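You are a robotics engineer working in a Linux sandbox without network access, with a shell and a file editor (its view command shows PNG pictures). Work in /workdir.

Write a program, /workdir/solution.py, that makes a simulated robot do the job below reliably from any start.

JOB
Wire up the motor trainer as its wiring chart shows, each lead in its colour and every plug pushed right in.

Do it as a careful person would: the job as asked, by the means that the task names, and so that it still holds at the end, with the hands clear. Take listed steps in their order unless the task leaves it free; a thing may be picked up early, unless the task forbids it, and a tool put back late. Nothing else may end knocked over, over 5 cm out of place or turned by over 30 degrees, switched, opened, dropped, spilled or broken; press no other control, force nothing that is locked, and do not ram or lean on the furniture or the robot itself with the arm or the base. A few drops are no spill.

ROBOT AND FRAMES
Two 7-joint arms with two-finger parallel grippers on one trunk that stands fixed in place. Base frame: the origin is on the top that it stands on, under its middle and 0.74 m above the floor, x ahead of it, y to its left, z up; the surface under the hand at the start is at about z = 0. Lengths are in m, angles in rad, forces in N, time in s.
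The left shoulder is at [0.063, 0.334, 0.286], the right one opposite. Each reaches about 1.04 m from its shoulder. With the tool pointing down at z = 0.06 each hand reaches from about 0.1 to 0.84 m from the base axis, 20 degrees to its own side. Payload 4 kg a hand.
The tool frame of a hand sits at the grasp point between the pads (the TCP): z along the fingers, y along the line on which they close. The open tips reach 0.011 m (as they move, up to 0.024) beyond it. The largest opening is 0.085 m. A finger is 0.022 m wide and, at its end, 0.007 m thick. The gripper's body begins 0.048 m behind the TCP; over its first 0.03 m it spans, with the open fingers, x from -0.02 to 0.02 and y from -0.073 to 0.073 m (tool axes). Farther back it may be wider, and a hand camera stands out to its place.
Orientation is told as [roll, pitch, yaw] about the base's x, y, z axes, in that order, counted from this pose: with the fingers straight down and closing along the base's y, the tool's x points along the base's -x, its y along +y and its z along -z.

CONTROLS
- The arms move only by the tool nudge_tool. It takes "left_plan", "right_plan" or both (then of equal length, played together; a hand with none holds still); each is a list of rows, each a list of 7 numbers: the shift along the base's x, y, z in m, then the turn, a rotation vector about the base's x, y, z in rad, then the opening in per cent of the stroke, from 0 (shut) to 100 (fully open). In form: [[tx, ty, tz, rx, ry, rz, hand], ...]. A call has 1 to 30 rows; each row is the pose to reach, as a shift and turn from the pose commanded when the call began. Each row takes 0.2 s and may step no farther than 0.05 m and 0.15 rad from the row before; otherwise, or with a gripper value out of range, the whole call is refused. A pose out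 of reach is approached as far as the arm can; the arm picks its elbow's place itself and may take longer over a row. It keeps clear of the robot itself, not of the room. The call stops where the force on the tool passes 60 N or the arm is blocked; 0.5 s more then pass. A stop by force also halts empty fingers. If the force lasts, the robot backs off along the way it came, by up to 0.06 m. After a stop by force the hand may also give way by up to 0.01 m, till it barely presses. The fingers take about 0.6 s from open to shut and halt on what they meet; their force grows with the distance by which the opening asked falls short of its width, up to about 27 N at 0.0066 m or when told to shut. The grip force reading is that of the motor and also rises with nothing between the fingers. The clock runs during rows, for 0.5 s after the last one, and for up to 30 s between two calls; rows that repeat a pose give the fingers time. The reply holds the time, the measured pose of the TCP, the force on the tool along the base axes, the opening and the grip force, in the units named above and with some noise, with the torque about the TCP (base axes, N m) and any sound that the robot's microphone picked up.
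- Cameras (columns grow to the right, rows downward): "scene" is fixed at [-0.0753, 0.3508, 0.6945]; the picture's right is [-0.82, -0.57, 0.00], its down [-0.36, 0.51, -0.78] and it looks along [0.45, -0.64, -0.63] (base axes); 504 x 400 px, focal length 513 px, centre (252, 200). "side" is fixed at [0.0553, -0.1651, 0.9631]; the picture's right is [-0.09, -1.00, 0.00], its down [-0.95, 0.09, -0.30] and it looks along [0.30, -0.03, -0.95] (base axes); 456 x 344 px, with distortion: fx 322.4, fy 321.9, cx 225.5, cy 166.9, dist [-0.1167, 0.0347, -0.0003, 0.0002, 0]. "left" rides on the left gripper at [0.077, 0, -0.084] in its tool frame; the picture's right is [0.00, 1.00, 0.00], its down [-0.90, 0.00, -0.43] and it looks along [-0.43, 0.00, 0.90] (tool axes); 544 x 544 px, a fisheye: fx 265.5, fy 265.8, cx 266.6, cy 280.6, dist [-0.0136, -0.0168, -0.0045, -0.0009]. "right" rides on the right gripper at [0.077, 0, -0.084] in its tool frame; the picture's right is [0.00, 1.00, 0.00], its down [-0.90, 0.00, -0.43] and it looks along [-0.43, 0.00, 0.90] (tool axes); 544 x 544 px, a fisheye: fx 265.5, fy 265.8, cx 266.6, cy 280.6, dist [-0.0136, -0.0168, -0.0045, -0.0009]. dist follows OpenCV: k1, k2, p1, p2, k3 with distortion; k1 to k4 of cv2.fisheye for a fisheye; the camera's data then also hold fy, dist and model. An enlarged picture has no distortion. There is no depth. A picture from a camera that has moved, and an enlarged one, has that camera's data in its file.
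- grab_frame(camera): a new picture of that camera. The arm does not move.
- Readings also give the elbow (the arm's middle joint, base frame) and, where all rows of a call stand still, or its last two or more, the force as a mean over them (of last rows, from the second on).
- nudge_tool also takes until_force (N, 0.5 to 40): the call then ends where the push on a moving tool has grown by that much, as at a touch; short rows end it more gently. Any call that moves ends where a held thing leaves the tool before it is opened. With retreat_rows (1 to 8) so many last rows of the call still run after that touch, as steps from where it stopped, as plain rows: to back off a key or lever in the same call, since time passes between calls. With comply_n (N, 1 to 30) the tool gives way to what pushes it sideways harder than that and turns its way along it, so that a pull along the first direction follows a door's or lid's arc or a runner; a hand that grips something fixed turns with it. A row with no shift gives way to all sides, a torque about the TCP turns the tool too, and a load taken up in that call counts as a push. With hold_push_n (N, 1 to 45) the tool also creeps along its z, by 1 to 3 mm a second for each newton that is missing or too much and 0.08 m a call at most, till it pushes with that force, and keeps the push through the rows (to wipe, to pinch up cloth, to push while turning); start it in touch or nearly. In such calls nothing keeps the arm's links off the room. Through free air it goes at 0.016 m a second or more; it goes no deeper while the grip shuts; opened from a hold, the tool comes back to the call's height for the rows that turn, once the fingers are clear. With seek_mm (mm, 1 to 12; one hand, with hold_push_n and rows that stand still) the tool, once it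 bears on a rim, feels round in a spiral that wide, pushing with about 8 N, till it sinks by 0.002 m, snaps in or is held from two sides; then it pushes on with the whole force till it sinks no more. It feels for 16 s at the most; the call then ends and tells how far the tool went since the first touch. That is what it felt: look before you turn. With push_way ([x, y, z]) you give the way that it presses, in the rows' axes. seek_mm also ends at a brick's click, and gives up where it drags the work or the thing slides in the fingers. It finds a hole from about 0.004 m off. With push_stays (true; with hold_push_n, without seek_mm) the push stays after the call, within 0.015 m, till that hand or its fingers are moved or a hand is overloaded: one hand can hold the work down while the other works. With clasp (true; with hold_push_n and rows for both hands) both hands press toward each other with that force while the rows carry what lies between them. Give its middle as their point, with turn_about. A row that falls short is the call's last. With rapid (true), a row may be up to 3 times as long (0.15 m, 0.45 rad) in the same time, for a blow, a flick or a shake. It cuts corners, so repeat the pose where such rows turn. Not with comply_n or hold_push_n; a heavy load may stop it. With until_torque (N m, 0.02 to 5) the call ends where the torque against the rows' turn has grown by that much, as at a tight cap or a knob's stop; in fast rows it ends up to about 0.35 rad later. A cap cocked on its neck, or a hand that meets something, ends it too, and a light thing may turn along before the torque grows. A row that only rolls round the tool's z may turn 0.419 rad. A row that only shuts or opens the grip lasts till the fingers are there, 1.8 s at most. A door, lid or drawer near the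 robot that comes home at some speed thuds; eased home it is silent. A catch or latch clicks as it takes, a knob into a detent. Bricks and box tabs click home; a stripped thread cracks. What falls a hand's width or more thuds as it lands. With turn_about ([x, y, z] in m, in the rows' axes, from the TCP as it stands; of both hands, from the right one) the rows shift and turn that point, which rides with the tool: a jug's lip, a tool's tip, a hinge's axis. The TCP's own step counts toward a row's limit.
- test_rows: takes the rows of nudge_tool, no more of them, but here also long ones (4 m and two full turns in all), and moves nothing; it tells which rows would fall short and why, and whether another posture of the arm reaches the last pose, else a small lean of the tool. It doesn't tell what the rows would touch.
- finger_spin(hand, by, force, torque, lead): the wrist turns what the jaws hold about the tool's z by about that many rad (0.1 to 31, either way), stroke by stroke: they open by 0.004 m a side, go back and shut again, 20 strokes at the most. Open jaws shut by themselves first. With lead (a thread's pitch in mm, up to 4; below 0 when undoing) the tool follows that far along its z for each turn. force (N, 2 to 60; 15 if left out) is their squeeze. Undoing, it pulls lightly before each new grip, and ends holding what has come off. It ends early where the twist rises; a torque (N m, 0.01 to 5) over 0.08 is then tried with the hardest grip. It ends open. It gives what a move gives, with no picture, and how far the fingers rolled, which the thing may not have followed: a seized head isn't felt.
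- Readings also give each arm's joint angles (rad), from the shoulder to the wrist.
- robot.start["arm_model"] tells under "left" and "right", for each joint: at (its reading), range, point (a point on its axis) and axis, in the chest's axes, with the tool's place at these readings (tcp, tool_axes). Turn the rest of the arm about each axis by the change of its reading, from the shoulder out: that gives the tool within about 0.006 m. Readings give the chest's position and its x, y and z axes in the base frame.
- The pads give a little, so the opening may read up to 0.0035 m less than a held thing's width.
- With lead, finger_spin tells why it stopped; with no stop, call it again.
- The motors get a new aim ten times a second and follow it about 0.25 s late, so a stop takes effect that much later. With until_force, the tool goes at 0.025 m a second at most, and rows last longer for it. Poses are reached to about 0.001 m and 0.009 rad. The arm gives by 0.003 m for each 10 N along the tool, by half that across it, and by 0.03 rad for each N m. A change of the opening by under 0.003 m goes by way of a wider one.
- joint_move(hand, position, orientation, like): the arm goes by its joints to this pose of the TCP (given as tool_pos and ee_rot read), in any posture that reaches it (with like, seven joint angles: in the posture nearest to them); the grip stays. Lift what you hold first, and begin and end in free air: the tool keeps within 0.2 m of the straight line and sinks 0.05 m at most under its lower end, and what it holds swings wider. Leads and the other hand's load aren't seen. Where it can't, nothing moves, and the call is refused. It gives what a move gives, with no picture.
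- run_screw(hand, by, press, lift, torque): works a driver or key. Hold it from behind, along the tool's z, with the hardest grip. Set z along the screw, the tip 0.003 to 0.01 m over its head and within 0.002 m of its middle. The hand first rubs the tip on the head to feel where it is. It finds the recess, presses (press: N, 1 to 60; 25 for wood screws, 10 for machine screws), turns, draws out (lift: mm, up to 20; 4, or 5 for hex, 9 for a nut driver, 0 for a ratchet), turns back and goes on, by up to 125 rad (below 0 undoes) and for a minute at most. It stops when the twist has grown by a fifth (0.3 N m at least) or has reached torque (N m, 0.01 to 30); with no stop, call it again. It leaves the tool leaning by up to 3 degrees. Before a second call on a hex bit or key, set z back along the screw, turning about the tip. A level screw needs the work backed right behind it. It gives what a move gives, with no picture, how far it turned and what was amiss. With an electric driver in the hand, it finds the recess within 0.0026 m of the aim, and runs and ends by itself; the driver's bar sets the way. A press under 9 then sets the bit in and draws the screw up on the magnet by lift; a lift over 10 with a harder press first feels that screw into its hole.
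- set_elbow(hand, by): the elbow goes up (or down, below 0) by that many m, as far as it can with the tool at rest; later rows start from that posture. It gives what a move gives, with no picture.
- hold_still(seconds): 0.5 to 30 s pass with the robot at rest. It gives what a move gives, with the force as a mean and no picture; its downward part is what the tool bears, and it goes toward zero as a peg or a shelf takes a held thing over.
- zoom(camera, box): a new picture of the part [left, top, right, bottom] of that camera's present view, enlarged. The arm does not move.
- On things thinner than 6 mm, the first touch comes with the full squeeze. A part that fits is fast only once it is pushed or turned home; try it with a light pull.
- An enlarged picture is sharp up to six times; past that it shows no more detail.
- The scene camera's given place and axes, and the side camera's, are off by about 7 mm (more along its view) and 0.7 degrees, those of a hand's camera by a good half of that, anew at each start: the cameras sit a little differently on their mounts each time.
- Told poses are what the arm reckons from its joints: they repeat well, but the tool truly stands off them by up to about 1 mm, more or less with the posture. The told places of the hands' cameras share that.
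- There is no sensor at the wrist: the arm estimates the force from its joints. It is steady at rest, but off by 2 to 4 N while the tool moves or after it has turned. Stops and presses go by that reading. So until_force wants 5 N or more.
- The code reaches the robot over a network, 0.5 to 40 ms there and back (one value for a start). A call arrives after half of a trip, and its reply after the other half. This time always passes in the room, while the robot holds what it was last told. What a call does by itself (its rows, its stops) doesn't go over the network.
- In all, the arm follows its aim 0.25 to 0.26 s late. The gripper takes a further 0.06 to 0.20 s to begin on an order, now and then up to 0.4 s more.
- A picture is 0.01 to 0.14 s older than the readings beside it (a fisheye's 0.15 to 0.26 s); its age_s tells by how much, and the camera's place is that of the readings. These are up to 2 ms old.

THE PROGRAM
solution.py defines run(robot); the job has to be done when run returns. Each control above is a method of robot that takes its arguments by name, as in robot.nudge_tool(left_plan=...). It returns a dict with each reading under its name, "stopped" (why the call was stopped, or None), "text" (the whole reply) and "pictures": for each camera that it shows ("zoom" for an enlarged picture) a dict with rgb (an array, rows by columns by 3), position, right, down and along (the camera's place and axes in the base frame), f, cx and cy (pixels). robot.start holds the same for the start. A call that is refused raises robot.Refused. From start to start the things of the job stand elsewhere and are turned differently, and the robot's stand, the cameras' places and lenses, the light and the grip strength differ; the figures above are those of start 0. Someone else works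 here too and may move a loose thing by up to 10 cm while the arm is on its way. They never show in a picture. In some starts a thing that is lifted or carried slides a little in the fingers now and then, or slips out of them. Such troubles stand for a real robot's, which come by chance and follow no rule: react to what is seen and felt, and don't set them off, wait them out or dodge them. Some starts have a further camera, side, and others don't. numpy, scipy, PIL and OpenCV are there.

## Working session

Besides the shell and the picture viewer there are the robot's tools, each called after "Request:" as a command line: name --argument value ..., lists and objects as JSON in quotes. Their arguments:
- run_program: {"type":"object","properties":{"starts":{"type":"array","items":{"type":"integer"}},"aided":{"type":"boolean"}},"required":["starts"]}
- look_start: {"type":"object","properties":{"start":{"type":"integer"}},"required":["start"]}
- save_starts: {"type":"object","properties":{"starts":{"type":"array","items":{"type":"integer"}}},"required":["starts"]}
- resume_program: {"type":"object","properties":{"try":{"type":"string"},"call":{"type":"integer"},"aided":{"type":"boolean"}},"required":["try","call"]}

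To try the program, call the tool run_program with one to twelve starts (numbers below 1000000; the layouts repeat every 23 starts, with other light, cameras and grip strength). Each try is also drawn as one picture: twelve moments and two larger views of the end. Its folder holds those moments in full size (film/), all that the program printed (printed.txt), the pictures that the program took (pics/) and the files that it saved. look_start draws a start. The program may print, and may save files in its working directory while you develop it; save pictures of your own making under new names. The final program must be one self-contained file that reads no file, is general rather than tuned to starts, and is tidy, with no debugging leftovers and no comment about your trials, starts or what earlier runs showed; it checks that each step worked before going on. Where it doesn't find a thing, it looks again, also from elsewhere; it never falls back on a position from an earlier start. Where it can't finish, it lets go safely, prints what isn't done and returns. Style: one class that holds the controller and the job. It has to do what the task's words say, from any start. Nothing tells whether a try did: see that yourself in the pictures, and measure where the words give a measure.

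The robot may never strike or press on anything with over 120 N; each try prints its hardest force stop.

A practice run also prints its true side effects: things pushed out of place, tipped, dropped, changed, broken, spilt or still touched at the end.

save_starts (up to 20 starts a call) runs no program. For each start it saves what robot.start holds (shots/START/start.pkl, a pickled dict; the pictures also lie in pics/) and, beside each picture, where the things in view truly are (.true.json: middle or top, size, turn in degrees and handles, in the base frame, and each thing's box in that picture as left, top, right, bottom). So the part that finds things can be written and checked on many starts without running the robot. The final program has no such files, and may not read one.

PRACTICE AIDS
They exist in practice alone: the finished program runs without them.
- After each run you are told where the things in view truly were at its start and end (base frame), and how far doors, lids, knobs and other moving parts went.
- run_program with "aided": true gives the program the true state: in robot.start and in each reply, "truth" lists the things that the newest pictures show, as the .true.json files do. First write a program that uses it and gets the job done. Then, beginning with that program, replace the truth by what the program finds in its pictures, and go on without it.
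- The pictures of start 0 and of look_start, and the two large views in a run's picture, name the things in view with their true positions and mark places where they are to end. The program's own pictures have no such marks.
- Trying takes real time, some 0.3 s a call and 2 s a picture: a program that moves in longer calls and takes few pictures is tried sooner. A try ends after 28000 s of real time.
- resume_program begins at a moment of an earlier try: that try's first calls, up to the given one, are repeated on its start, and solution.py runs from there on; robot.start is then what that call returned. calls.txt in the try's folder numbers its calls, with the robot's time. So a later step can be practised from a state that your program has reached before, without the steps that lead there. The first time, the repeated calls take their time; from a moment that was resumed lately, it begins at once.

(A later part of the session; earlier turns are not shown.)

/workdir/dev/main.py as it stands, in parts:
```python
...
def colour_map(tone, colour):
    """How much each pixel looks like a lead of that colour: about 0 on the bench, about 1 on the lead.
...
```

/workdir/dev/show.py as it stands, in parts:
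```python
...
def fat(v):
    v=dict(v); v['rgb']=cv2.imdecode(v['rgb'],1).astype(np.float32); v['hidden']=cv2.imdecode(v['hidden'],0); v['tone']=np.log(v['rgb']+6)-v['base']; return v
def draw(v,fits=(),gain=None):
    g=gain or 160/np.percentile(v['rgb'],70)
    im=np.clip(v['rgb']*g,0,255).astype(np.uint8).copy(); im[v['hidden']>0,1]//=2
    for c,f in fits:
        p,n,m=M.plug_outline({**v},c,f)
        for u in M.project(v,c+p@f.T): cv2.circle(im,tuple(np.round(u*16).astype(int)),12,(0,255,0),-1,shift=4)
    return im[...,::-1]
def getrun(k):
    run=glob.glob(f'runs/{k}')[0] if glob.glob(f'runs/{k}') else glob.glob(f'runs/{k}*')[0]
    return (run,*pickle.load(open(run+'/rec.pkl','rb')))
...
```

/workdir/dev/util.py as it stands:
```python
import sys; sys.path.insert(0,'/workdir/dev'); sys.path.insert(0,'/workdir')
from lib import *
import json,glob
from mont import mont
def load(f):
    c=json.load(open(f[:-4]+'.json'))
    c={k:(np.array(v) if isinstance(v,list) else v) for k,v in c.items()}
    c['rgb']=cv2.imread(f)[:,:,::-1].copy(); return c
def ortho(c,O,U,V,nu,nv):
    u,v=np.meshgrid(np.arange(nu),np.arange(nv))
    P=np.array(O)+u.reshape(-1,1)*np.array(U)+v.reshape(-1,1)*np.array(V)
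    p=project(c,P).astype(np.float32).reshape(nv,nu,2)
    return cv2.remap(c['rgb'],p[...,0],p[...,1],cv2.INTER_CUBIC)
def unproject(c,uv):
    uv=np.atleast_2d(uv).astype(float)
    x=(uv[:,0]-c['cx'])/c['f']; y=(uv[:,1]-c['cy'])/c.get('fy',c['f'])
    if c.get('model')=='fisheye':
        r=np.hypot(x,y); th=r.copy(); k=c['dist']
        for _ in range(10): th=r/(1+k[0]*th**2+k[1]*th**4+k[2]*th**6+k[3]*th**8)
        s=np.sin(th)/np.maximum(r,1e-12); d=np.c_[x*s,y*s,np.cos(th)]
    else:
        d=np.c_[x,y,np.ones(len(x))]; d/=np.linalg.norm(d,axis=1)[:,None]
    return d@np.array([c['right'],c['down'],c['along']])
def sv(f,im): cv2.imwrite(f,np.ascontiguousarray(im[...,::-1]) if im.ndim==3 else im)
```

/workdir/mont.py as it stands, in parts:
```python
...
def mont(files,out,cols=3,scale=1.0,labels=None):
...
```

```bash
cd /workdir && for s in 0 2 7 8; do echo == $s; grep -v '^   #' runs/012_start$s/printed.txt | grep -v -e '  found' -e '  socket' | cut -c1-170; done
```

```text
== 0
wall -0.498
coarse [450.0, -150.0, 0.0] 2.7755575615628914e-16
CAL right [445.7, -145.4, 0.2] -0.0006 [0.2, 1.7, 2.8, -10.1, 5.5, -2.1]
coarse [450.0, -150.0, 0.0] 2.7755575615628914e-16
   REFUSED joint_move it found no way there; nothing moved
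CAL left [445.6, -144.6, 0.4] 0.0017 [1.2, -2.1, -1.2, -1.0, -0.7, 4.9]
MOVE blue [-59.0, -30.0] yaw -7 -> B hind 0.91 cost 0.29 ('left', -0.004, 0.0, False, None) 0.4s
  fit1 blue score 1.00 [-61.0, -29.6, 7.4] err [0.7, 0.5, 1.9] yaw -6.4/-7.0 pitch -0.7/0 z [0.0, 0.012]
  fit2 blue score 1.00 [-61.2, -29.6, 6.8] err [0.4, 0.5, 1.2] yaw -6.4/-7.0 pitch 0.5/0 z [0.0, 0.012]
  WAY 0.28 ('left', -0.004, 0.0, False, None) landing [0.0, 0.0]
  exit [0.0, 0.0]
  held blue score 0.73 err [-0.6, 0.2, 2.1] yaw -0.4/0.0 pitch 0.3/0 z [0.029, 0.042]
  lineup hole [0.0, -0.0, 0.2] grip [-4.3, -0.0, 19.3] -> [-3.3, -0.2, 18.8] turn [-0.0, 0.2, 0.4]
  depth 14.2
the blue plug snapped into B
MOVE blue [-52.0, -96.0] yaw -7 -> M1 hind 0.31 cost 0.65 ('left', -0.004, 0.0, False, None) 0.3s
  fit1 blue score 1.00 [-55.4, -95.1, 8.7] err [0.2, 1.1, 2.1] yaw -4.7/-5.0 pitch 1.3/0 z [0.0, 0.014]
  fit2 blue score 0.89 [-55.2, -95.0, 8.0] err [0.4, 1.2, 1.4] yaw -4.4/-5.0 pitch 1.4/0 z [0.0, 0.014]
  WAY 0.63 ('left', -0.004, 0.0, False, None) landing [0.0, 0.0]
  exit [0.0, 0.0]
  held blue score 0.74 err [-0.3, 0.2, 1.7] yaw 0.1/0.0 pitch 1.1/0 z [0.028, 0.042]
  lineup hole [-0.0, 0.2, 0.1] grip [-4.0, 0.0, 18.8] -> [-2.9, -0.1, 18.6] turn [0.0, 1.3, -0.1]
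  depth 13.9
the blue plug snapped into M1
MOVE red [-89.0, 30.0] yaw 45 -> V+ hind 1.30 cost 0.11 ('left', -0.004, 0.0, False, None) 0.2s
  fit1 red score 1.00 [-90.0, 29.5, 8.7] err [1.5, 0.1, 2.1] yaw 45.9/46.0 pitch -0.0/0 z [0.001, 0.014]
  fit2 red score 1.00 [-90.0, 29.5, 8.3] err [1.5, 0.2, 1.7] yaw 46.0/46.0 pitch 0.0/0 z [0.001, 0.014]
  WAY 0.12 ('left', -0.004, 0.0, False, None) landing [0.0, 0.0]
  exit [0.0, 0.0]
  held red score 0.72 err [-1.4, 0.7, 2.2] yaw 0.5/0.0 pitch 1.7/1 z [0.027, 0.04]
  lineup hole [-0.0, 0.2, 0.3] grip [-4.1, -0.0, 17.8] -> [-2.1, 0.4, 17.7] turn [0.0, 1.8, -0.4]
  depth 14.7
the red plug snapped into V+
MOVE red [-106.0, 114.0] yaw 45 -> 12V hind 0.44 cost 0.08 ('left', -0.004, 0.0, False, None) 0.1s
  fit1 red score 1.00 [-108.0, 112.6, 8.0] err [0.7, -0.4, 2.4] yaw 45.7/45.0 pitch 0.5/0 z [0.0, 0.012]
  fit2 red score 1.00 [-107.9, 112.7, 7.0] err [0.8, -0.4, 1.5] yaw 45.6/45.0 pitch 0.7/0 z [0.0, 0.012]
  WAY 0.07 ('left', -0.004, 0.0, False, None) landing [0.0, 0.0]
  exit [-4.0, -8.0]
  held red score 0.71 err [-1.2, 0.7, 2.0] yaw 0.6/0.0 pitch 0.7/0 z [0.029, 0.041]
  lineup hole [-0.0, 0.2, 0.1] grip [-3.9, -0.0, 18.6] -> [-2.5, 0.4, 18.2] turn [0.0, 0.9, -0.2]
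  depth 14.3
the red plug snapped into 12V
MOVE black [-88.0, 197.0] yaw 15 -> GND hind 0.93 cost 0.15 ('left', -0.004, 0.0, False, None) 0.1s
  fit1 black score 1.00 [-89.9, 194.7, 5.7] err [0.4, 0.3, 0.1] yaw 10.5/10.0 pitch -0.3/0 z [0.0, 0.012]
  fit2 black score 0.84 [-90.1, 194.7, 7.8] err [0.3, 0.3, 2.3] yaw 10.5/10.0 pitch -0.1/0 z [0.0, 0.012]
  WAY 0.16 ('left', -0.004, 0.0, False, None) landing [0.0, 0.0]
  exit [0.0, 0.0]
  held black score 0.65 err [0.7, 0.2, 1.6] yaw 0.6/0.0 pitch 1.9/0 z [0.028, 0.04]
  lineup hole [0.0, -0.0, 0.2] grip [-3.8, 0.0, 18.1] -> [-3.2, 0.0, 18.5] turn [0.0, 1.8, -0.2]
  depth 14.2
the black plug snapped into GND
MOVE black [-71.0, 123.0] yaw 68 -> 0V hind 0.31 cost 0.10 ('left', -0.004, 0.0, False, None) 0.1s
  fit1 black score 0.90 [-73.0, 120.7, 6.3] err [1.2, -0.8, -0.2] yaw 68.2/68.0 pitch -0.5/0 z [-0.001, 0.016]
  fit2 black score 0.88 [-73.0, 120.8, 7.1] err [1.3, -0.7, 0.6] yaw 68.2/68.0 pitch -2.0/0 z [-0.001, 0.016]
  WAY 0.50 ('left', -0.004, 0.0, False, None) landing [-0.0, -5.0]
  exit [-4.0, -8.0]
  held black score 0.56 err [1.3, 1.1, 1.0] yaw 0.1/1.0 pitch -0.5/-1 z [0.028, 0.045]
  lineup hole [-0.0, 0.3, 0.4] grip [-4.3, 0.0, 21.3] -> [-4.4, 0.2, 21.2] turn [0.0, -0.4, 0.2]
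  depth 14.7
the black plug snapped into 0V
MOVE yellow [-79.0, -196.0] yaw 23 -> A hind 0.97 cost 1.04 ('right', -0.004, 0.0, False, None) 0.2s
  fit1 yellow score 1.00 [-79.5, -196.4, 6.6] err [0.8, -0.3, 0.8] yaw 26.6/27.0 pitch -0.2/0 z [0.0, 0.012]
  fit2 yellow score 1.00 [-79.6, -196.4, 6.4] err [0.7, -0.3, 0.6] yaw 26.7/27.0 pitch 0.6/0 z [0.0, 0.012]
  WAY 0.26 ('right', -0.004, 0.0, False, None) landing [0.0, 0.0]
  exit [0.0, 0.0]
  held yellow score 0.73 err [0.3, 0.1, 1.1] yaw 0.3/0.0 pitch 0.1/0 z [0.03, 0.042]
  lineup hole [0.0, 0.4, 0.0] grip [-4.4, -0.0, 20.1] -> [-3.5, 0.2, 19.4] turn [-0.0, -0.1, -0.2]
  depth 14.5
the yellow plug snapped into A
MOVE yellow [-62.0, -210.0] yaw -60 -> M2 hind 0.45 cost 0.83 ('right', -0.004, 0.0, False, None) 0.3s
  fit1 yellow score 1.00 [-63.4, -207.3, 7.2] err [1.0, 0.9, 0.4] yaw -57.9/-58.0 pitch 2.8/0 z [0.0, 0.015]
  fit2 yellow score 1.00 [-63.4, -207.3, 7.2] err [1.0, 0.9, 0.4] yaw -57.8/-58.0 pitch 1.4/0 z [0.0, 0.015]
  WAY 0.73 ('right', -0.004, 0.0, False, None) landing [0.0, 0.0]
  exit [0.0, 0.0]
  held yellow score 0.74 err [-0.1, -0.2, 1.0] yaw -0.3/0.0 pitch -0.1/0 z [0.029, 0.043]
  lineup hole [0.0, 0.2, 0.2] grip [-4.1, 0.0, 18.7] -> [-3.3, -0.0, 18.0] turn [0.0, -0.1, 0.0]
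  depth 14.2
the yellow plug snapped into M2
all eight plugs are in
== 2
wall -0.491
coarse [344.0, -138.0, 0.0] -0.009999999999999731
CAL right [344.4, -144.0, -0.0] 0.0057 [-3.7, 1.9, -3.3, -7.8, 7.2, -3.7]
coarse [344.0, -138.0, 0.0] -0.009999999999999731
CAL left [344.3, -145.4, 0.3] -0.0027 [-4.4, 0.3, -4.4, -8.4, -2.5, -2.0]
MOVE blue [-100.0, -72.0] yaw -8 -> M1 hind 0.66 cost 0.28 ('left', -0.004, 0.0, False, None) 0.2s
  fit1 blue score 1.00 [-100.9, -71.0, 6.7] err [0.1, 0.6, 1.0] yaw -7.8/-8.0 pitch 0.0/0 z [0.0, 0.012]
  fit2 blue score 1.00 [-101.1, -71.0, 7.2] err [-0.2, 0.6, 1.5] yaw -7.8/-8.0 pitch 0.6/0 z [0.0, 0.012]
  WAY 0.28 ('left', -0.004, 0.0, False, None) landing [0.0, 0.0]
  exit [0.0, 0.0]
  held blue score 0.73 err [-0.2, 0.3, 1.4] yaw -0.5/0.0 pitch 0.2/-1 z [0.029, 0.041]
  lineup hole [0.0, 0.5, 1.4] grip [-4.2, -0.0, 18.5] -> [-3.9, 0.2, 18.3] turn [-0.0, 0.2, 0.1]
  depth 15.2
the blue plug snapped into M1
MOVE blue [-83.0, -10.0] yaw 37 -> B hind 0.37 cost 0.14 ('left', -0.004, 0.0, False, None) 0.1s
  fit1 blue score 1.00 [-84.7, -11.1, 8.1] err [0.6, 0.6, 1.4] yaw 35.5/35.0 pitch 1.2/0 z [0.0, 0.015]
  fit2 blue score 1.00 [-84.7, -11.1, 7.8] err [0.6, 0.6, 1.1] yaw 35.5/35.0 pitch -0.9/0 z [0.0, 0.015]
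  WAY 0.14 ('left', -0.004, 0.0, False, None) landing [0.0, 0.0]
  exit [0.0, 0.0]
  held blue score 0.73 err [-2.0, -0.3, 1.6] yaw 0.1/0.0 pitch 0.5/0 z [0.027, 0.042]
  lineup hole [0.0, 0.3, 0.8] grip [-3.7, 0.0, 18.4] -> [-1.9, -0.1, 18.0] turn [0.0, 0.7, -0.2]
  depth 15.0
the blue plug snapped into B
MOVE red [-113.0, 47.0] yaw 22 -> V+ hind 1.14 cost 0.05 ('left', -0.004, 0.0, False, None) 0.4s
  fit1 red score 1.00 [-114.9, 45.3, 7.7] err [-0.3, 1.0, 2.0] yaw 19.0/19.0 pitch 0.4/0 z [0.0, 0.012]
  fit2 red score 1.00 [-114.9, 45.3, 7.0] err [-0.3, 1.1, 1.3] yaw 19.1/19.0 pitch 0.8/0 z [0.0, 0.012]
  WAY 0.05 ('left', -0.004, 0.0, False, None) landing [0.0, 0.0]
  exit [0.0, 0.0]
  held red score 0.73 err [-1.3, -0.2, 2.3] yaw 0.2/0.0 pitch 0.2/0 z [0.029, 0.042]
  lineup hole [0.0, 0.6, 0.8] grip [-4.0, 0.0, 18.7] -> [-2.9, 0.2, 18.1] turn [-0.0, 0.1, -0.1]
  depth 14.5
the red plug snapped into V+
MOVE red [-68.0, 132.0] yaw 22 -> 12V hind 0.78 cost 0.06 ('left', -0.004, 0.0, False, None) 0.1s
  fit1 red score 1.00 [-70.7, 131.4, 9.4] err [-0.2, 0.2, 2.7] yaw 25.0/25.0 pitch 0.3/0 z [0.0, 0.015]
  fit2 red score 1.00 [-70.6, 131.5, 7.9] err [-0.1, 0.2, 1.2] yaw 25.0/25.0 pitch 0.1/0 z [0.0, 0.015]
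  WAY 0.06 ('left', -0.004, 0.0, False, None) landing [0.0, 0.0]
  exit [0.0, 0.0]
  held red score 0.77 err [-1.7, -0.2, 1.9] yaw 0.2/0.0 pitch 1.8/1 z [0.027, 0.042]
  lineup hole [0.0, 0.3, 0.7] grip [-4.2, -0.0, 18.0] -> [-2.8, -0.2, 17.4] turn [0.0, 1.8, -0.3]
  depth 14.3
the red plug snapped into 12V
MOVE black [-107.0, 174.0] yaw 15 -> GND hind 0.89 cost 0.09 ('left', -0.004, 0.0, False, None) 0.1s
  fit1 black score 1.00 [-109.2, 171.6, 6.5] err [0.6, 0.7, 0.8] yaw 7.2/7.0 pitch 0.1/0 z [0.0, 0.012]
  fit2 black score 0.91 [-109.2, 171.6, 8.9] err [0.6, 0.7, 3.2] yaw 7.3/7.0 pitch 0.2/0 z [0.0, 0.012]
  WAY 0.09 ('left', -0.004, 0.0, False, None) landing [0.0, 0.0]
  exit [0.0, 0.0]
  held black score 0.69 err [-0.6, 0.2, 1.9] yaw -0.2/0.0 pitch 2.0/-1 z [0.027, 0.04]
  lineup hole [0.0, 0.4, 1.0] grip [-4.2, -0.0, 16.4] -> [-3.1, -0.1, 16.8] turn [-0.0, 2.0, 0.2]
  depth 14.6
the black plug snapped into GND
MOVE black [-107.0, 222.0] yaw 67 -> 0V hind 0.50 cost 0.22 ('left', -0.004, 0.0, False, None) 0.1s
  fit1 black score 1.00 [-109.8, 217.9, 6.1] err [0.5, 0.3, -0.6] yaw 62.8/62.0 pitch 0.1/0 z [0.0, 0.014]
  fit2 black score 0.84 [-109.9, 217.6, 9.9] err [0.3, 0.2, 3.2] yaw 62.6/62.0 pitch 0.2/0 z [0.0, 0.014]
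  WAY 0.20 ('left', -0.004, 0.0, False, None) landing [0.0, 0.0]
  exit [0.0, 0.0]
  held black score 0.72 err [-1.5, 0.6, 2.0] yaw -0.0/0.0 pitch 5.6/0 z [0.026, 0.039]
  held black score 0.69 err [-0.5, -0.4, 2.3] yaw -0.5/-1.0 pitch 0.0/-5 z [0.025, 0.043]
  lineup hole [0.0, 0.3, 0.4] grip [-4.1, -0.0, 17.5] -> [-3.5, -0.2, 18.7] turn [0.0, 5.6, 0.2]
  depth 13.7
the black plug snapped into 0V
MOVE yellow [-49.0, -169.0] yaw -15 -> A hind 0.92 cost 0.88 ('left', -0.004, 0.0, False, None) 0.3s
  fit1 yellow score 1.00 [-52.0, -169.2, 6.2] err [-1.2, -0.4, 0.5] yaw -17.0/-17.0 pitch 1.9/0 z [0.0, 0.012]
  fit2 yellow score 1.00 [-51.7, -169.2, 5.5] err [-0.9, -0.3, -0.2] yaw -17.0/-17.0 pitch 1.2/0 z [0.0, 0.012]
  WAY 0.81 ('left', -0.004, 0.0, False, None) landing [0.0, 0.0]
  exit [0.0, 0.0]
  held yellow score 0.73 err [0.6, -0.1, 0.2] yaw -0.5/0.0 pitch -2.9/0 z [0.031, 0.043]
  lineup hole [0.0, 0.5, 1.2] grip [-4.5, 0.0, 20.6] -> [-5.7, 0.2, 20.0] turn [0.0, -2.9, 0.4]
  depth 14.1
the yellow plug snapped into A
MOVE yellow [-70.0, -202.0] yaw -60 -> M2 hind 0.43 cost 1.09 ('left', -0.004, -0.15, False, None) 0.3s
  fit1 yellow score 1.00 [-71.9, -200.0, 7.5] err [-0.7, -0.8, 0.7] yaw -56.8/-57.0 pitch 3.1/0 z [0.0, 0.014]
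  fit2 yellow score 1.00 [-71.9, -200.0, 8.5] err [-0.8, -0.8, 1.8] yaw -56.8/-57.0 pitch 1.1/0 z [0.0, 0.014]
  WAY 1.16 ('left', -0.004, -0.15, False, None) landing [0.0, 0.0]
  exit [0.0, 0.0]
  held yellow score 0.75 err [-1.3, 0.5, 2.2] yaw 0.7/1.0 pitch 0.7/0 z [0.027, 0.041]
  lineup hole [0.0, 0.6, 1.2] grip [-3.6, 0.0, 19.6] -> [-2.2, 0.3, 19.4] turn [-0.1, 0.9, -0.9]
  depth 14.5
the yellow plug snapped into M2
all eight plugs are in
== 7
wall -0.498
coarse [444.0, -144.0, 0.0] -0.009999999999999731
CAL right [445.4, -145.1, -0.0] 0.0021 [3.5, 3.4, 4.7, -1.9, -4.9, -2.4]
coarse [444.0, -144.0, 0.0] -0.009999999999999731
CAL left [443.7, -145.3, 0.4] -0.0033 [-1.9, 0.1, -2.8, -1.3, -0.9, -3.2]
MOVE red [-101.0, 35.0] yaw 7 -> V+ hind 1.25 cost 0.08 ('left', -0.004, 0.0, False, None) 0.5s
  fit1 red score 1.00 [-102.6, 33.2, 7.6] err [-0.8, 0.4, 2.0] yaw 3.2/3.0 pitch 0.6/0 z [0.0, 0.012]
  fit2 red score 1.00 [-103.1, 33.2, 6.9] err [-1.2, 0.5, 1.4] yaw 3.4/3.0 pitch -0.5/0 z [0.0, 0.012]
  WAY 0.07 ('left', -0.004, 0.0, False, None) landing [0.0, 0.0]
  exit [0.0, 0.0]
  held red score 0.72 err [-1.8, -0.3, 1.8] yaw 0.1/0.0 pitch 0.4/0 z [0.029, 0.041]
  lineup hole [0.0, 0.1, 0.8] grip [-3.5, 0.0, 19.3] -> [-2.6, 0.7, 18.8] turn [0.0, 0.3, -0.3]
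  depth 14.5
the red plug snapped into V+
MOVE red [-56.0, 111.0] yaw 7 -> 12V hind 0.91 cost 0.06 ('left', -0.004, 0.0, False, None) 0.4s
  fit1 red score 0.98 [-57.8, 111.0, 8.1] err [-0.7, 0.4, 2.5] yaw 9.7/10.0 pitch 0.4/0 z [0.0, 0.012]
  fit2 red score 0.99 [-57.8, 111.1, 6.9] err [-0.7, 0.4, 1.3] yaw 9.7/10.0 pitch 0.8/0 z [0.0, 0.012]
  WAY 2.19 ('left', -0.001, 0.0, False, None) landing [18.0, 0.0]
  exit [0.0, -4.0]
  held red score 0.73 err [-1.6, -0.6, 1.8] yaw 0.4/0.0 pitch -1.1/-1 z [0.029, 0.044]
  held red score 0.71 err [-1.9, 0.6, 2.2] yaw -0.1/0.0 pitch 0.9/0 z [0.028, 0.043]
  lineup hole [0.0, 0.3, 0.8] grip [-0.5, 0.0, 24.9] -> [-7.6, 0.6, 23.3] turn [0.0, -0.0, -0.5]
  depth 6.0
the red plug snapped into 12V
MOVE black [-85.0, 119.0] yaw 7 -> GND hind 0.78 cost 0.14 ('left', -0.004, 0.0, False, None) 0.6s
  fit1 black score 1.00 [-87.0, 116.0, 5.6] err [0.1, 1.1, 0.0] yaw 2.1/2.0 pitch 0.7/0 z [0.0, 0.012]
  fit2 black score 0.83 [-87.1, 116.0, 7.0] err [0.0, 1.1, 1.5] yaw 2.1/2.0 pitch -0.1/0 z [0.0, 0.012]
  WAY 0.11 ('left', -0.004, 0.0, False, None) landing [0.0, 0.0]
  exit [0.0, 0.0]
  held black score 0.65 err [-0.4, -0.3, 1.4] yaw -0.1/0.0 pitch 2.4/0 z [0.029, 0.041]
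  lineup hole [0.0, 0.3, 0.8] grip [-3.9, -0.0, 19.3] -> [-4.5, 0.9, 19.5] turn [0.0, 2.5, -0.2]
  depth 14.2
the black plug snapped into GND
MOVE black [-62.0, 185.0] yaw 37 -> 0V hind 0.43 cost 0.08 ('left', -0.004, 0.0, False, None) 0.1s
  fit1 black score 1.00 [-64.6, 180.3, 4.7] err [-0.3, 0.6, -1.9] yaw 32.4/32.0 pitch 1.3/0 z [0.0, 0.014]
  fit2 black score 0.82 [-64.6, 180.2, 9.6] err [-0.4, 0.5, 3.0] yaw 32.2/32.0 pitch -0.6/0 z [0.0, 0.014]
  WAY 0.10 ('left', -0.004, 0.0, False, None) landing [0.0, 0.0]
  exit [0.0, 0.0]
  held black score 0.63 err [-1.4, 0.2, 1.5] yaw 0.1/0.0 pitch 5.2/0 z [0.027, 0.04]
  held black score 0.54 err [-0.8, 0.3, 1.4] yaw -0.2/-1.0 pitch 0.1/-5 z [0.026, 0.044]
  lineup hole [0.0, 0.5, 0.3] grip [-4.1, 0.0, 17.2] -> [-3.3, 1.4, 18.5] turn [0.0, 5.3, -0.4]
  depth 14.3
the black plug snapped into 0V
MOVE blue [-106.0, -31.0] yaw 30 -> B hind 0.99 cost 0.31 ('left', -0.004, 0.0, False, None) 0.3s
  fit1 blue score 1.00 [-105.5, -29.5, 7.1] err [-0.6, 1.2, 1.5] yaw 33.4/33.0 pitch -0.1/0 z [0.0, 0.012]
  fit2 blue score 1.00 [-105.7, -29.5, 6.9] err [-0.8, 1.3, 1.3] yaw 33.6/33.0 pitch 0.8/0 z [0.0, 0.012]
  WAY 0.32 ('left', -0.004, 0.0, False, None) landing [0.0, 0.0]
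  exit [0.0, 0.0]
  held blue score 0.76 err [-2.1, 0.2, 2.1] yaw 0.2/0.0 pitch 0.3/0 z [0.029, 0.041]
  lineup hole [0.0, 0.4, 0.6] grip [-4.2, -0.0, 19.1] -> [-2.5, 0.9, 18.7] turn [0.0, 0.3, -0.3]
  depth 15.1
the blue plug snapped into B
MOVE blue [-38.0, -82.0] yaw -0 -> M1 hind 0.39 cost 0.64 ('left', -0.004, 0.0, False, None) 0.2s
  fit1 blue score 1.00 [-41.0, -81.6, 8.7] err [-1.6, 0.5, 1.9] yaw 3.7/4.0 pitch 2.3/0 z [0.0, 0.015]
  fit2 blue score 0.85 [-40.7, -81.5, 7.0] err [-1.2, 0.6, 0.3] yaw 3.7/4.0 pitch 2.9/0 z [0.0, 0.015]
  WAY 0.53 ('left', -0.004, 0.0, False, None) landing [0.0, 0.0]
  exit [0.0, 0.0]
  held blue score 0.75 err [-1.8, 0.2, 1.8] yaw -0.0/1.0 pitch -2.3/-3 z [0.027, 0.043]
  lineup hole [0.0, 0.5, 0.8] grip [-3.6, -0.0, 18.9] -> [-3.4, 0.7, 18.5] turn [0.0, -2.5, 0.1]
  depth 14.5
the blue plug snapped into M1
MOVE yellow [-122.0, -135.0] yaw -30 -> A hind 0.85 cost 0.55 ('left', -0.004, 0.0, False, None) 0.2s
  fit1 yellow score 1.00 [-124.4, -134.5, 7.1] err [-1.5, -0.3, 0.4] yaw -32.8/-33.0 pitch 1.9/0 z [0.001, 0.013]
  fit2 yellow score 1.00 [-124.4, -134.5, 8.3] err [-1.4, -0.3, 1.7] yaw -32.9/-33.0 pitch -0.2/0 z [0.001, 0.013]
  WAY 0.57 ('left', -0.004, 0.0, False, None) landing [0.0, 0.0]
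  exit [0.0, 0.0]
  held yellow score 0.72 err [-2.5, -0.3, 2.6] yaw -0.4/0.0 pitch 0.6/-1 z [0.028, 0.041]
  lineup hole [0.0, 0.4, 0.7] grip [-3.8, -0.0, 17.7] -> [-3.6, 0.8, 17.5] turn [-0.0, 0.5, 0.1]
  depth 13.4
the yellow plug snapped into A
MOVE yellow [-142.0, -180.0] yaw -75 -> M2 hind 0.39 cost 1.45 ('left', -0.004, -0.15, False, None) 0.4s
  fit1 yellow score 1.00 [-144.8, -176.4, 8.3] err [-0.4, -2.1, 1.6] yaw -77.0/-76.0 pitch 1.1/0 z [0.001, 0.014]
  fit2 yellow score 1.00 [-144.7, -176.4, 10.1] err [-0.3, -2.1, 3.5] yaw -77.0/-76.0 pitch -0.4/0 z [0.001, 0.014]
  WAY 1.52 ('left', -0.004, -0.15, False, None) landing [0.0, 0.0]
  exit [0.0, 0.0]
  held yellow score 0.89 err [-3.3, 0.3, 2.6] yaw 0.0/0.0 pitch 1.1/0 z [0.026, 0.04]
  lineup hole [0.0, 0.4, 0.8] grip [-4.3, 0.0, 18.0] -> [-3.2, 1.1, 18.7] turn [-0.0, 1.1, -0.3]
  depth 13.5
the yellow plug snapped into M2
all eight plugs are in
== 8
wall -0.447
coarse [350.0, -98.0, 0.0] 2.7755575615628914e-16
CAL right [344.4, -95.0, 0.3] 0.0045 [-2.8, -0.6, -6.9, -3.2, 8.2, 1.3]
coarse [350.0, -98.0, 0.0] 2.7755575615628914e-16
CAL left [345.5, -94.4, 0.2] 0.0047 [-1.2, -3.0, -5.8, -3.1, 8.9, -1.1]
MOVE blue [-100.0, -78.0] yaw -22 -> M1 hind 0.64 cost 0.14 ('left', -0.004, 0.0, False, None) 0.1s
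  fit1 blue score 1.00 [-100.9, -76.6, 6.4] err [0.5, 1.1, 0.5] yaw -19.5/-20.0 pitch 0.8/0 z [0.0, 0.012]
  fit2 blue score 1.00 [-100.7, -76.6, 6.3] err [0.7, 1.1, 0.4] yaw -19.6/-20.0 pitch 0.8/0 z [0.0, 0.012]
  WAY 0.14 ('left', -0.004, 0.0, False, None) landing [0.0, 0.0]
  exit [0.0, 0.0]
  held blue score 0.74 err [0.6, 0.8, 0.4] yaw 0.6/0.0 pitch -0.0/0 z [0.03, 0.042]
  lineup hole [-0.0, 0.2, -0.2] grip [-4.4, 0.0, 19.7] -> [-3.8, 0.4, 19.5] turn [0.0, -0.0, -0.3]
  depth 13.9
the blue plug snapped into M1
MOVE blue [-67.0, -19.0] yaw 23 -> B hind 0.35 cost 0.07 ('left', -0.004, 0.0, False, None) 0.1s
  fit1 blue score 1.00 [-69.4, -20.2, 8.2] err [0.3, 0.8, 1.4] yaw 25.4/24.0 pitch 0.7/0 z [0.0, 0.015]
  fit2 blue score 0.93 [-69.3, -20.2, 8.2] err [0.5, 0.8, 1.4] yaw 25.4/24.0 pitch -1.1/0 z [0.0, 0.015]
  WAY 0.08 ('left', -0.004, 0.0, False, None) landing [0.0, 0.0]
  exit [0.0, 0.0]
  held blue score 0.69 err [-1.1, 0.9, 2.2] yaw 0.7/1.0 pitch 0.8/0 z [0.027, 0.042]
  lineup hole [-0.0, 0.4, 0.2] grip [-3.9, -0.0, 17.9] -> [-3.3, 0.3, 17.7] turn [0.0, 0.8, -0.3]
  depth 13.4
the blue plug snapped into B
MOVE red [-76.0, 78.0] yaw -15 -> 12V hind 0.75 cost 0.05 ('left', -0.004, 0.0, False, None) 0.0s
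  fit1 red score 1.00 [-77.0, 77.3, 7.0] err [1.0, 0.2, 1.1] yaw -16.9/-17.0 pitch 0.9/0 z [0.0, 0.012]
  fit2 red score 1.00 [-76.9, 77.2, 6.8] err [1.2, 0.2, 1.0] yaw -17.0/-17.0 pitch 0.8/0 z [0.0, 0.012]
  WAY 0.02 ('left', -0.004, 0.0, False, None) landing [0.0, 0.0]
  exit [0.0, 0.0]
  held red score 0.73 err [0.1, 0.8, 1.3] yaw 0.6/0.0 pitch 1.2/0 z [0.029, 0.041]
  lineup hole [-0.0, 0.5, 1.1] grip [-4.1, 0.0, 18.7] -> [-3.6, 0.3, 18.5] turn [0.0, 1.3, -0.3]
  depth 15.0
the red plug snapped into 12V
MOVE red [-88.0, 27.0] yaw -45 -> V+ hind 0.38 cost 0.07 ('left', -0.004, 0.0, False, None) 0.0s
  fit1 red score 1.00 [-89.2, 26.7, 8.7] err [0.1, 0.7, 1.9] yaw -45.3/-45.0 pitch 0.4/0 z [0.0, 0.014]
  fit2 red score 1.00 [-89.4, 26.9, 8.0] err [-0.2, 0.7, 1.2] yaw -45.3/-45.0 pitch 0.7/0 z [0.0, 0.014]
  WAY 0.07 ('left', -0.004, 0.0, False, None) landing [0.0, 0.0]
  exit [0.0, 0.0]
  held red score 0.75 err [-0.3, 0.8, 2.5] yaw 0.4/0.0 pitch 1.3/0 z [0.028, 0.041]
  lineup hole [-0.0, 0.3, 0.8] grip [-4.1, -0.0, 17.9] -> [-3.3, 0.1, 17.8] turn [0.0, 1.3, -0.2]
  depth 14.2
the red plug snapped into V+
MOVE black [-79.0, 201.0] yaw -30 -> GND hind 0.94 cost 0.23 ('left', -0.004, 0.0, False, None) 0.2s
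  fit1 black score 1.00 [-79.9, 201.5, 4.1] err [0.8, 1.3, -1.8] yaw -30.7/-31.0 pitch -0.1/0 z [0.0, 0.012]
  fit2 black score 0.83 [-79.8, 201.4, 6.7] err [1.0, 1.3, 0.8] yaw -30.6/-31.0 pitch 0.6/0 z [0.0, 0.012]
  WAY 0.19 ('left', -0.004, 0.0, False, None) landing [0.0, 0.0]
  exit [0.0, 0.0]
  held black score 0.69 err [1.6, 1.0, 0.4] yaw 0.9/0.0 pitch 2.4/0 z [0.03, 0.042]
  lineup hole [-0.0, 0.5, 0.4] grip [-3.9, 0.0, 19.1] -> [-4.7, 0.4, 19.3] turn [0.0, 2.5, -0.5]
  depth 14.4
the black plug snapped into GND
MOVE black [-55.0, 228.0] yaw 53 -> 0V hind 0.52 cost 0.21 ('left', -0.004, 0.0, False, None) 0.1s
  fit1 black score 1.00 [-57.7, 221.6, 5.0] err [0.3, 0.2, -1.8] yaw 50.0/49.0 pitch 0.3/0 z [0.0, 0.014]
  fit2 black score 0.92 [-57.6, 221.8, 8.3] err [0.6, 0.3, 1.5] yaw 50.0/49.0 pitch -0.4/0 z [0.0, 0.014]
  WAY 0.21 ('left', -0.004, 0.0, False, None) landing [0.0, 0.0]
  exit [0.0, 0.0]
  held black score 0.64 err [-0.2, 0.8, 1.7] yaw 0.3/1.0 pitch 4.3/0 z [0.028, 0.041]
  held black score 0.68 err [0.1, 0.7, 1.5] yaw 0.5/0.0 pitch 1.2/-4 z [0.027, 0.044]
  lineup hole [-0.0, 0.6, 0.2] grip [-3.9, 0.0, 17.7] -> [-4.0, 0.2, 18.5] turn [-0.0, 5.2, -0.1]
  depth 17.2
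the black plug snapped into 0V
MOVE yellow [-71.0, -183.0] yaw 23 -> A hind 0.95 cost 0.51 ('left', -0.004, 0.0, False, None) 0.3s
  fit1 yellow score 1.00 [-73.3, -183.1, 6.0] err [0.8, -0.4, 0.1] yaw 26.1/26.0 pitch 0.3/0 z [0.0, 0.012]
  fit2 yellow score 1.00 [-73.0, -183.0, 6.1] err [1.1, -0.4, 0.2] yaw 26.1/26.0 pitch 0.4/0 z [0.0, 0.012]
  WAY 0.47 ('left', -0.004, 0.0, False, None) landing [0.0, 0.0]
  exit [-0.0, 4.0]
  held yellow score 0.73 err [0.0, 0.3, 0.8] yaw 0.4/0.0 pitch -0.3/0 z [0.03, 0.042]
  lineup hole [-0.0, 0.2, 0.4] grip [-4.0, 0.0, 20.0] -> [-3.5, -0.0, 19.4] turn [0.0, -0.1, -0.3]
  depth 14.4
the yellow plug snapped into A
MOVE yellow [-55.0, -201.0] yaw -52 -> M2 hind 0.43 cost 0.66 ('left', -0.004, 0.0, False, None) 0.2s
  fit1 yellow score 1.00 [-57.5, -198.8, 6.0] err [0.8, 0.9, -0.9] yaw -51.2/-52.0 pitch 2.1/0 z [0.001, 0.014]
  fit2 yellow score 0.97 [-57.8, -198.6, 8.1] err [0.5, 0.8, 1.2] yaw -51.3/-52.0 pitch 1.1/0 z [0.001, 0.014]
  WAY 0.64 ('left', -0.004, 0.0, False, None) landing [0.0, 0.0]
  exit [0.0, 0.0]
  held yellow score 0.72 err [-0.5, 1.0, 2.3] yaw 0.4/0.0 pitch 1.2/0 z [0.028, 0.04]
  lineup hole [-0.0, 0.3, 0.0] grip [-4.3, -0.0, 17.9] -> [-3.0, 0.2, 17.9] turn [0.0, 1.2, -0.2]
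  depth 13.2
the yellow plug snapped into M2
all eight plugs are in
```

View /workdir/runs/012_start0/film.png

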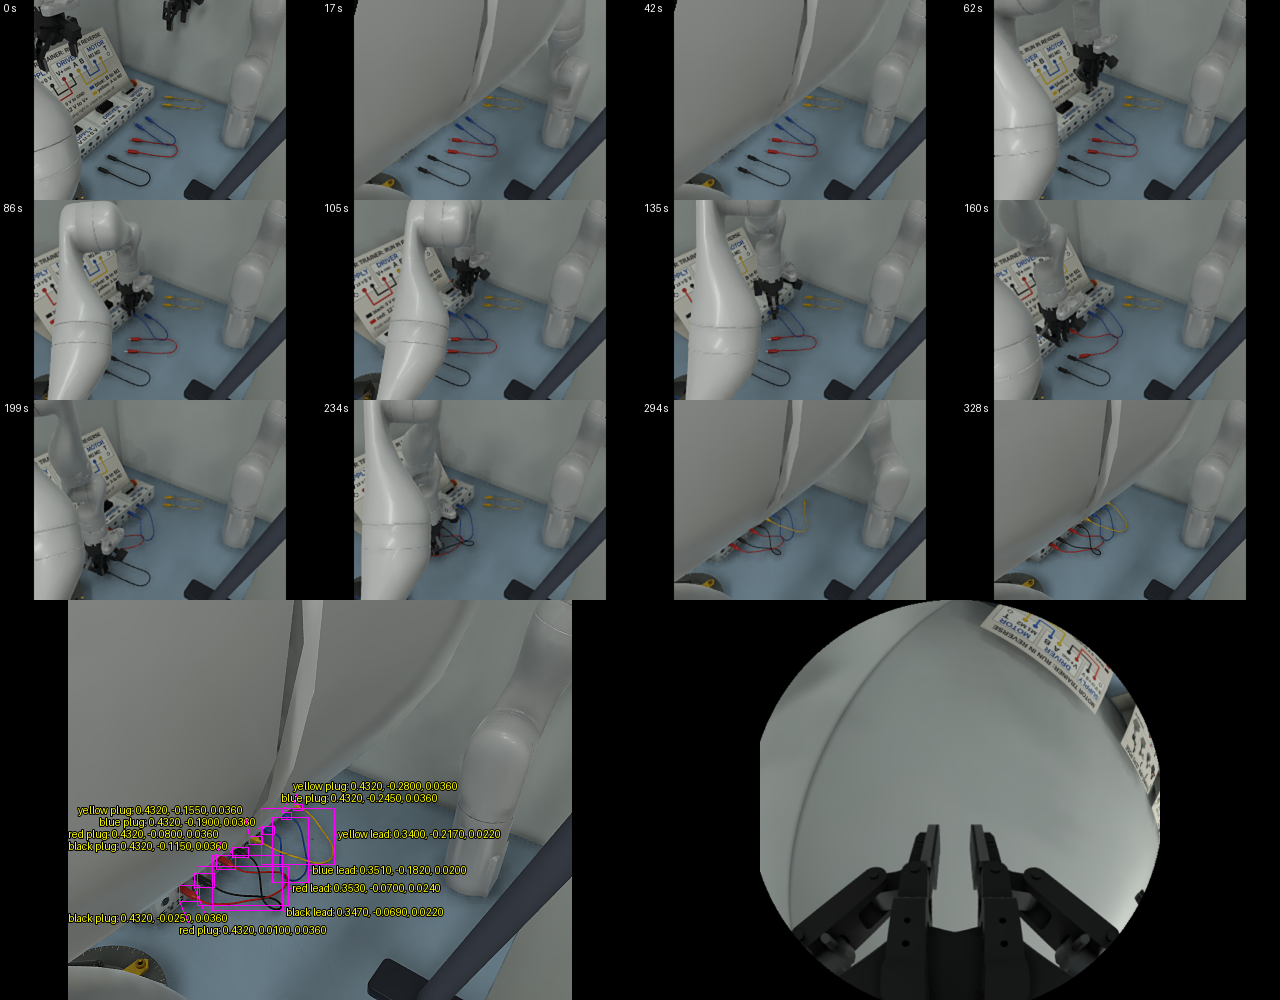

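```bash
cd /workdir && for s in 0 2 7 8; do echo == $s; grep -e "'seek_mm'" -e "'until_force': 24" -e REFUSED runs/012_start$s/printed.txt | cut -c1-220; done; grep -B1 'held black' runs/012_start2/printed.txt | cut -c1-120;  grep -B1 'held' runs/012_start7/printed.txt | cut -c1-120 | grep -A1 '#' | head -40; python3 - <<'E'
import pickle,glob,numpy as np
for f in sorted(glob.glob('shots/*/start.pkl'))[:40]:
    S=pickle.load(open(f,'rb')); print(f.split('/')[1],np.round(S['pictures']['scene']['position'],2), np.round(S['pictures']['side']['position'],2) if 'side' in S['pictures'] else '', np.round(S['chest position'],3))
E
```

```text
== 0
   REFUSED joint_move it found no way there; nothing moved
   #199 nudge r t=282.5 [0.4277, -0.1549, 0.0572] [-0.009, 0.044, 0.002] F [-4.1, -1.9, -1.4] w 0.012 {'seek_mm': 4}  ['the right tool went since the first touch: [0.0069, 0.0002, 0.0007]', 'heard: snap', 'stopped in row
== 2
   #171 nudge l t=276.2 [0.3239, -0.0247, 0.0553] [0.004, -0.078, -0.007] F [-16.3, 2.4, 6.7] w 0.0124 {'until_force': 24}  ['heard: snap']
   #195 nudge l t=311.7 [0.3268, -0.1552, 0.0574] [0.014, 0.088, -0.005] F [-26.3, 8.3, 9.1] w 0.0121 {'until_force': 24}  ['heard: snap']
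== 7
   #130 nudge l t=184.7 [0.4242, -0.0256, 0.054] [0.01, -0.07, -0.017] F [-17.7, 3.8, 4.1] w 0.0125 {'until_force': 24}  ['heard: snap']
   #223 nudge l t=312.3 [0.4209, -0.2807, 0.0553] [0.005, -0.15, -0.011] F [-16.3, 7.2, 4.8] w 0.0125 {'until_force': 24}  ['heard: snap']
== 8
   #173 nudge l t=270.6 [0.3284, 0.0254, 0.0535] [0.003, -0.052, -0.011] F [-32.2, 1.8, 5.3] w 0.0121 {'until_force': 24}  ['heard: snap']
   #220 nudge l t=341.6 [0.327, -0.2298, 0.0571] [0.0, 0.054, -0.01] F [0.5, 0.2, 0.6] w 0.0121 {'seek_mm': 4}  ['the left tool went since the first touch: [0.0074, 0.0, 0.0019]', 'heard: snap', 'stopped in row 3 (left h
   #143 zoom
  held black score 0.69 err [-0.6, 0.2, 1.9] yaw -0.2/0.0 pitch 2.0/-1 z [0.027, 0.04]
--
   #166 zoom
  held black score 0.72 err [-1.5, 0.6, 2.0] yaw -0.0/0.0 pitch 5.6/0 z [0.026, 0.039]
--
   #168 zoom
  held black score 0.69 err [-0.5, -0.4, 2.3] yaw -0.5/-1.0 pitch 0.0/-5 z [0.025, 0.043]
   #53 zoom
  held red score 0.72 err [-1.8, -0.3, 1.8] yaw 0.1/0.0 pitch 0.4/0 z [0.029, 0.041]
--
   #77 zoom
  held red score 0.73 err [-1.6, -0.6, 1.8] yaw 0.4/0.0 pitch -1.1/-1 z [0.029, 0.044]
--
   #79 zoom
  held red score 0.71 err [-1.9, 0.6, 2.2] yaw -0.1/0.0 pitch 0.9/0 z [0.028, 0.043]
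--
   #102 zoom
  held black score 0.65 err [-0.4, -0.3, 1.4] yaw -0.1/0.0 pitch 2.4/0 z [0.029, 0.041]
--
   #125 zoom
  held black score 0.63 err [-1.4, 0.2, 1.5] yaw 0.1/0.0 pitch 5.2/0 z [0.027, 0.04]
--
   #127 zoom
  held black score 0.54 err [-0.8, 0.3, 1.4] yaw -0.2/-1.0 pitch 0.1/-5 z [0.026, 0.044]
--
   #151 zoom
  held blue score 0.76 err [-2.1, 0.2, 2.1] yaw 0.2/0.0 pitch 0.3/0 z [0.029, 0.041]
--
   #174 zoom
  held blue score 0.75 err [-1.8, 0.2, 1.8] yaw -0.0/1.0 pitch -2.3/-3 z [0.027, 0.043]
--
   #197 zoom
  held yellow score 0.72 err [-2.5, -0.3, 2.6] yaw -0.4/0.0 pitch 0.6/-1 z [0.028, 0.041]
--
   #220 zoom
  held yellow score 0.89 err [-3.3, 0.3, 2.6] yaw 0.0/0.0 pitch 1.1/0 z [0.026, 0.04]
0 [-0.08  0.35  0.69] [ 0.06 -0.17  0.96] [ 0.    -0.     0.286]
1 [-0.1  -0.03  0.8 ] [0.06 0.67 0.36] [ 0.    -0.     0.286]
10 [ 0.08 -0.09  0.98] [-0.08  0.47  0.53] [-0.     0.     0.286]
101 [ 0.35 -0.12  0.99] [-0.04  0.41  0.74] [ 0.    -0.     0.286]
11 [0.03 0.15 0.93] [-0.45  0.56  1.43] [-0.    -0.     0.286]
12 [0.09 0.13 0.96] [0.36 0.86 0.84] [-0.     0.     0.286]
123456 [0.14 0.62 0.5 ] [0.1  0.08 0.95] [0.    0.    0.286]
13 [0.16 0.65 0.4 ] [0.11 0.13 0.94] [-0.    -0.     0.286]
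14 [-0.09 -0.01  0.8 ] [-0.25  0.38  0.64] [-0.     0.     0.286]
15 [-0.26  0.48  0.38] [0.12 0.11 0.95] [ 0.    -0.     0.286]
16 [-0.32  0.45  0.43] [0.02 0.08 0.96] [0.    0.    0.286]
17 [0.1  0.66 0.32] [0.16 0.09 0.96] [0.    0.    0.286]
18 [0.15 0.66 0.45] [0.1  0.1  0.97] [0.    0.    0.286]
19 [0.13 0.6  0.36] [ 0.03 -0.09  1.31] [-0.    -0.     0.286]
2 [ 0.07 -0.04  0.99] [0.44 0.39 0.79] [-0.     0.     0.286]
20 [-0.1  -0.01  0.8 ] [-0.28  0.44  0.35] [-0.    -0.     0.286]
21 [-0.26  0.48  0.37] [-0.04  0.04  0.94] [ 0.    -0.     0.286]
22 [-0.1  -0.01  0.8 ] [-0.09  0.4   0.76] [0.    0.    0.286]
2345 [-0.28  0.46  0.49] [0.03 0.14 0.94] [-0.    -0.     0.286]
250003 [-0.09  0.01  0.8 ] [-0.31  0.43  0.32] [0.    0.    0.286]
3 [0.01 0.04 0.95] [0.55 0.96 1.25] [-0.    -0.     0.286]
31415 [-0.11 -0.04  0.8 ] [-0.19  0.41  0.58] [-0.     0.     0.286]
4 [0.06 0.17 0.93] [-0.34  0.43  0.35] [-0.    -0.     0.286]
40007 [0.03 0.26 0.81] [-0.02 -0.09  1.31] [ 0.    -0.     0.286]
5 [-0.04  0.35  0.8 ] [0.42 0.64 1.06] [0.    0.    0.286]
512 [0.13 0.11 0.96] [0.57 0.75 0.94] [0.    0.    0.286]
6 [0.18 0.58 0.63] [ 0.14 -0.04  0.99] [ 0.    -0.     0.286]
65000 [-0.27  0.55  0.36] [0.01 0.08 0.99] [-0.     0.     0.286]
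7 [-0.11 -0.03  0.79] [-0.14  0.3   0.7 ] [-0.    -0.     0.286]
777777 [-0.19  0.38  0.65] [-0.06  0.23  1.25] [-0.    -0.     0.286]
8 [-0.25  0.54  0.35] [0.02 0.09 0.96] [-0.    -0.     0.286]
880011 [-0.1  -0.02  0.79] [0.48 0.42 0.77] [-0.    -0.     0.286]
9 [0.12 0.02 0.99] [0.44 0.74 0.97] [-0.    -0.     0.286]
9001 [0.02 0.06 0.96] [0.47 0.43 0.77] [0.    0.    0.286]
999998 [-0.15  0.44  0.66] [-0.05  0.14  1.29] [-0.     0.     0.286]
```

```bash
cd /workdir && rm -f v/a.png && cat > dev/t8.py <<'E'
from show import *
ims=[];lab=[]
for k,n in [a.split(':') for a in sys.argv[1:]]:
    run,rec,log=getrun(k)
    for r in [r for r in rec if r['n']==int(n) and r['kind']=='fit']:
        v=fat(r['views'][-1]); ims.append(draw(v,[r['out'][1:3]])); lab.append(k+':'+n)
        c=M.colour_map(v['tone'],r['out'][0]); ims.append((np.clip(c,0,1)*255).astype(np.uint8)[...,None].repeat(3,2)); lab.append('')
print(ims[0].shape)
mont(ims,'v/a.png',4 if len(ims)>4 else 2,1,lab)
E
python3 dev/t8.py 012_start2:166 012_start7:125 012_start7:53 012_start7:220
```

```text
(544, 544, 3)
```

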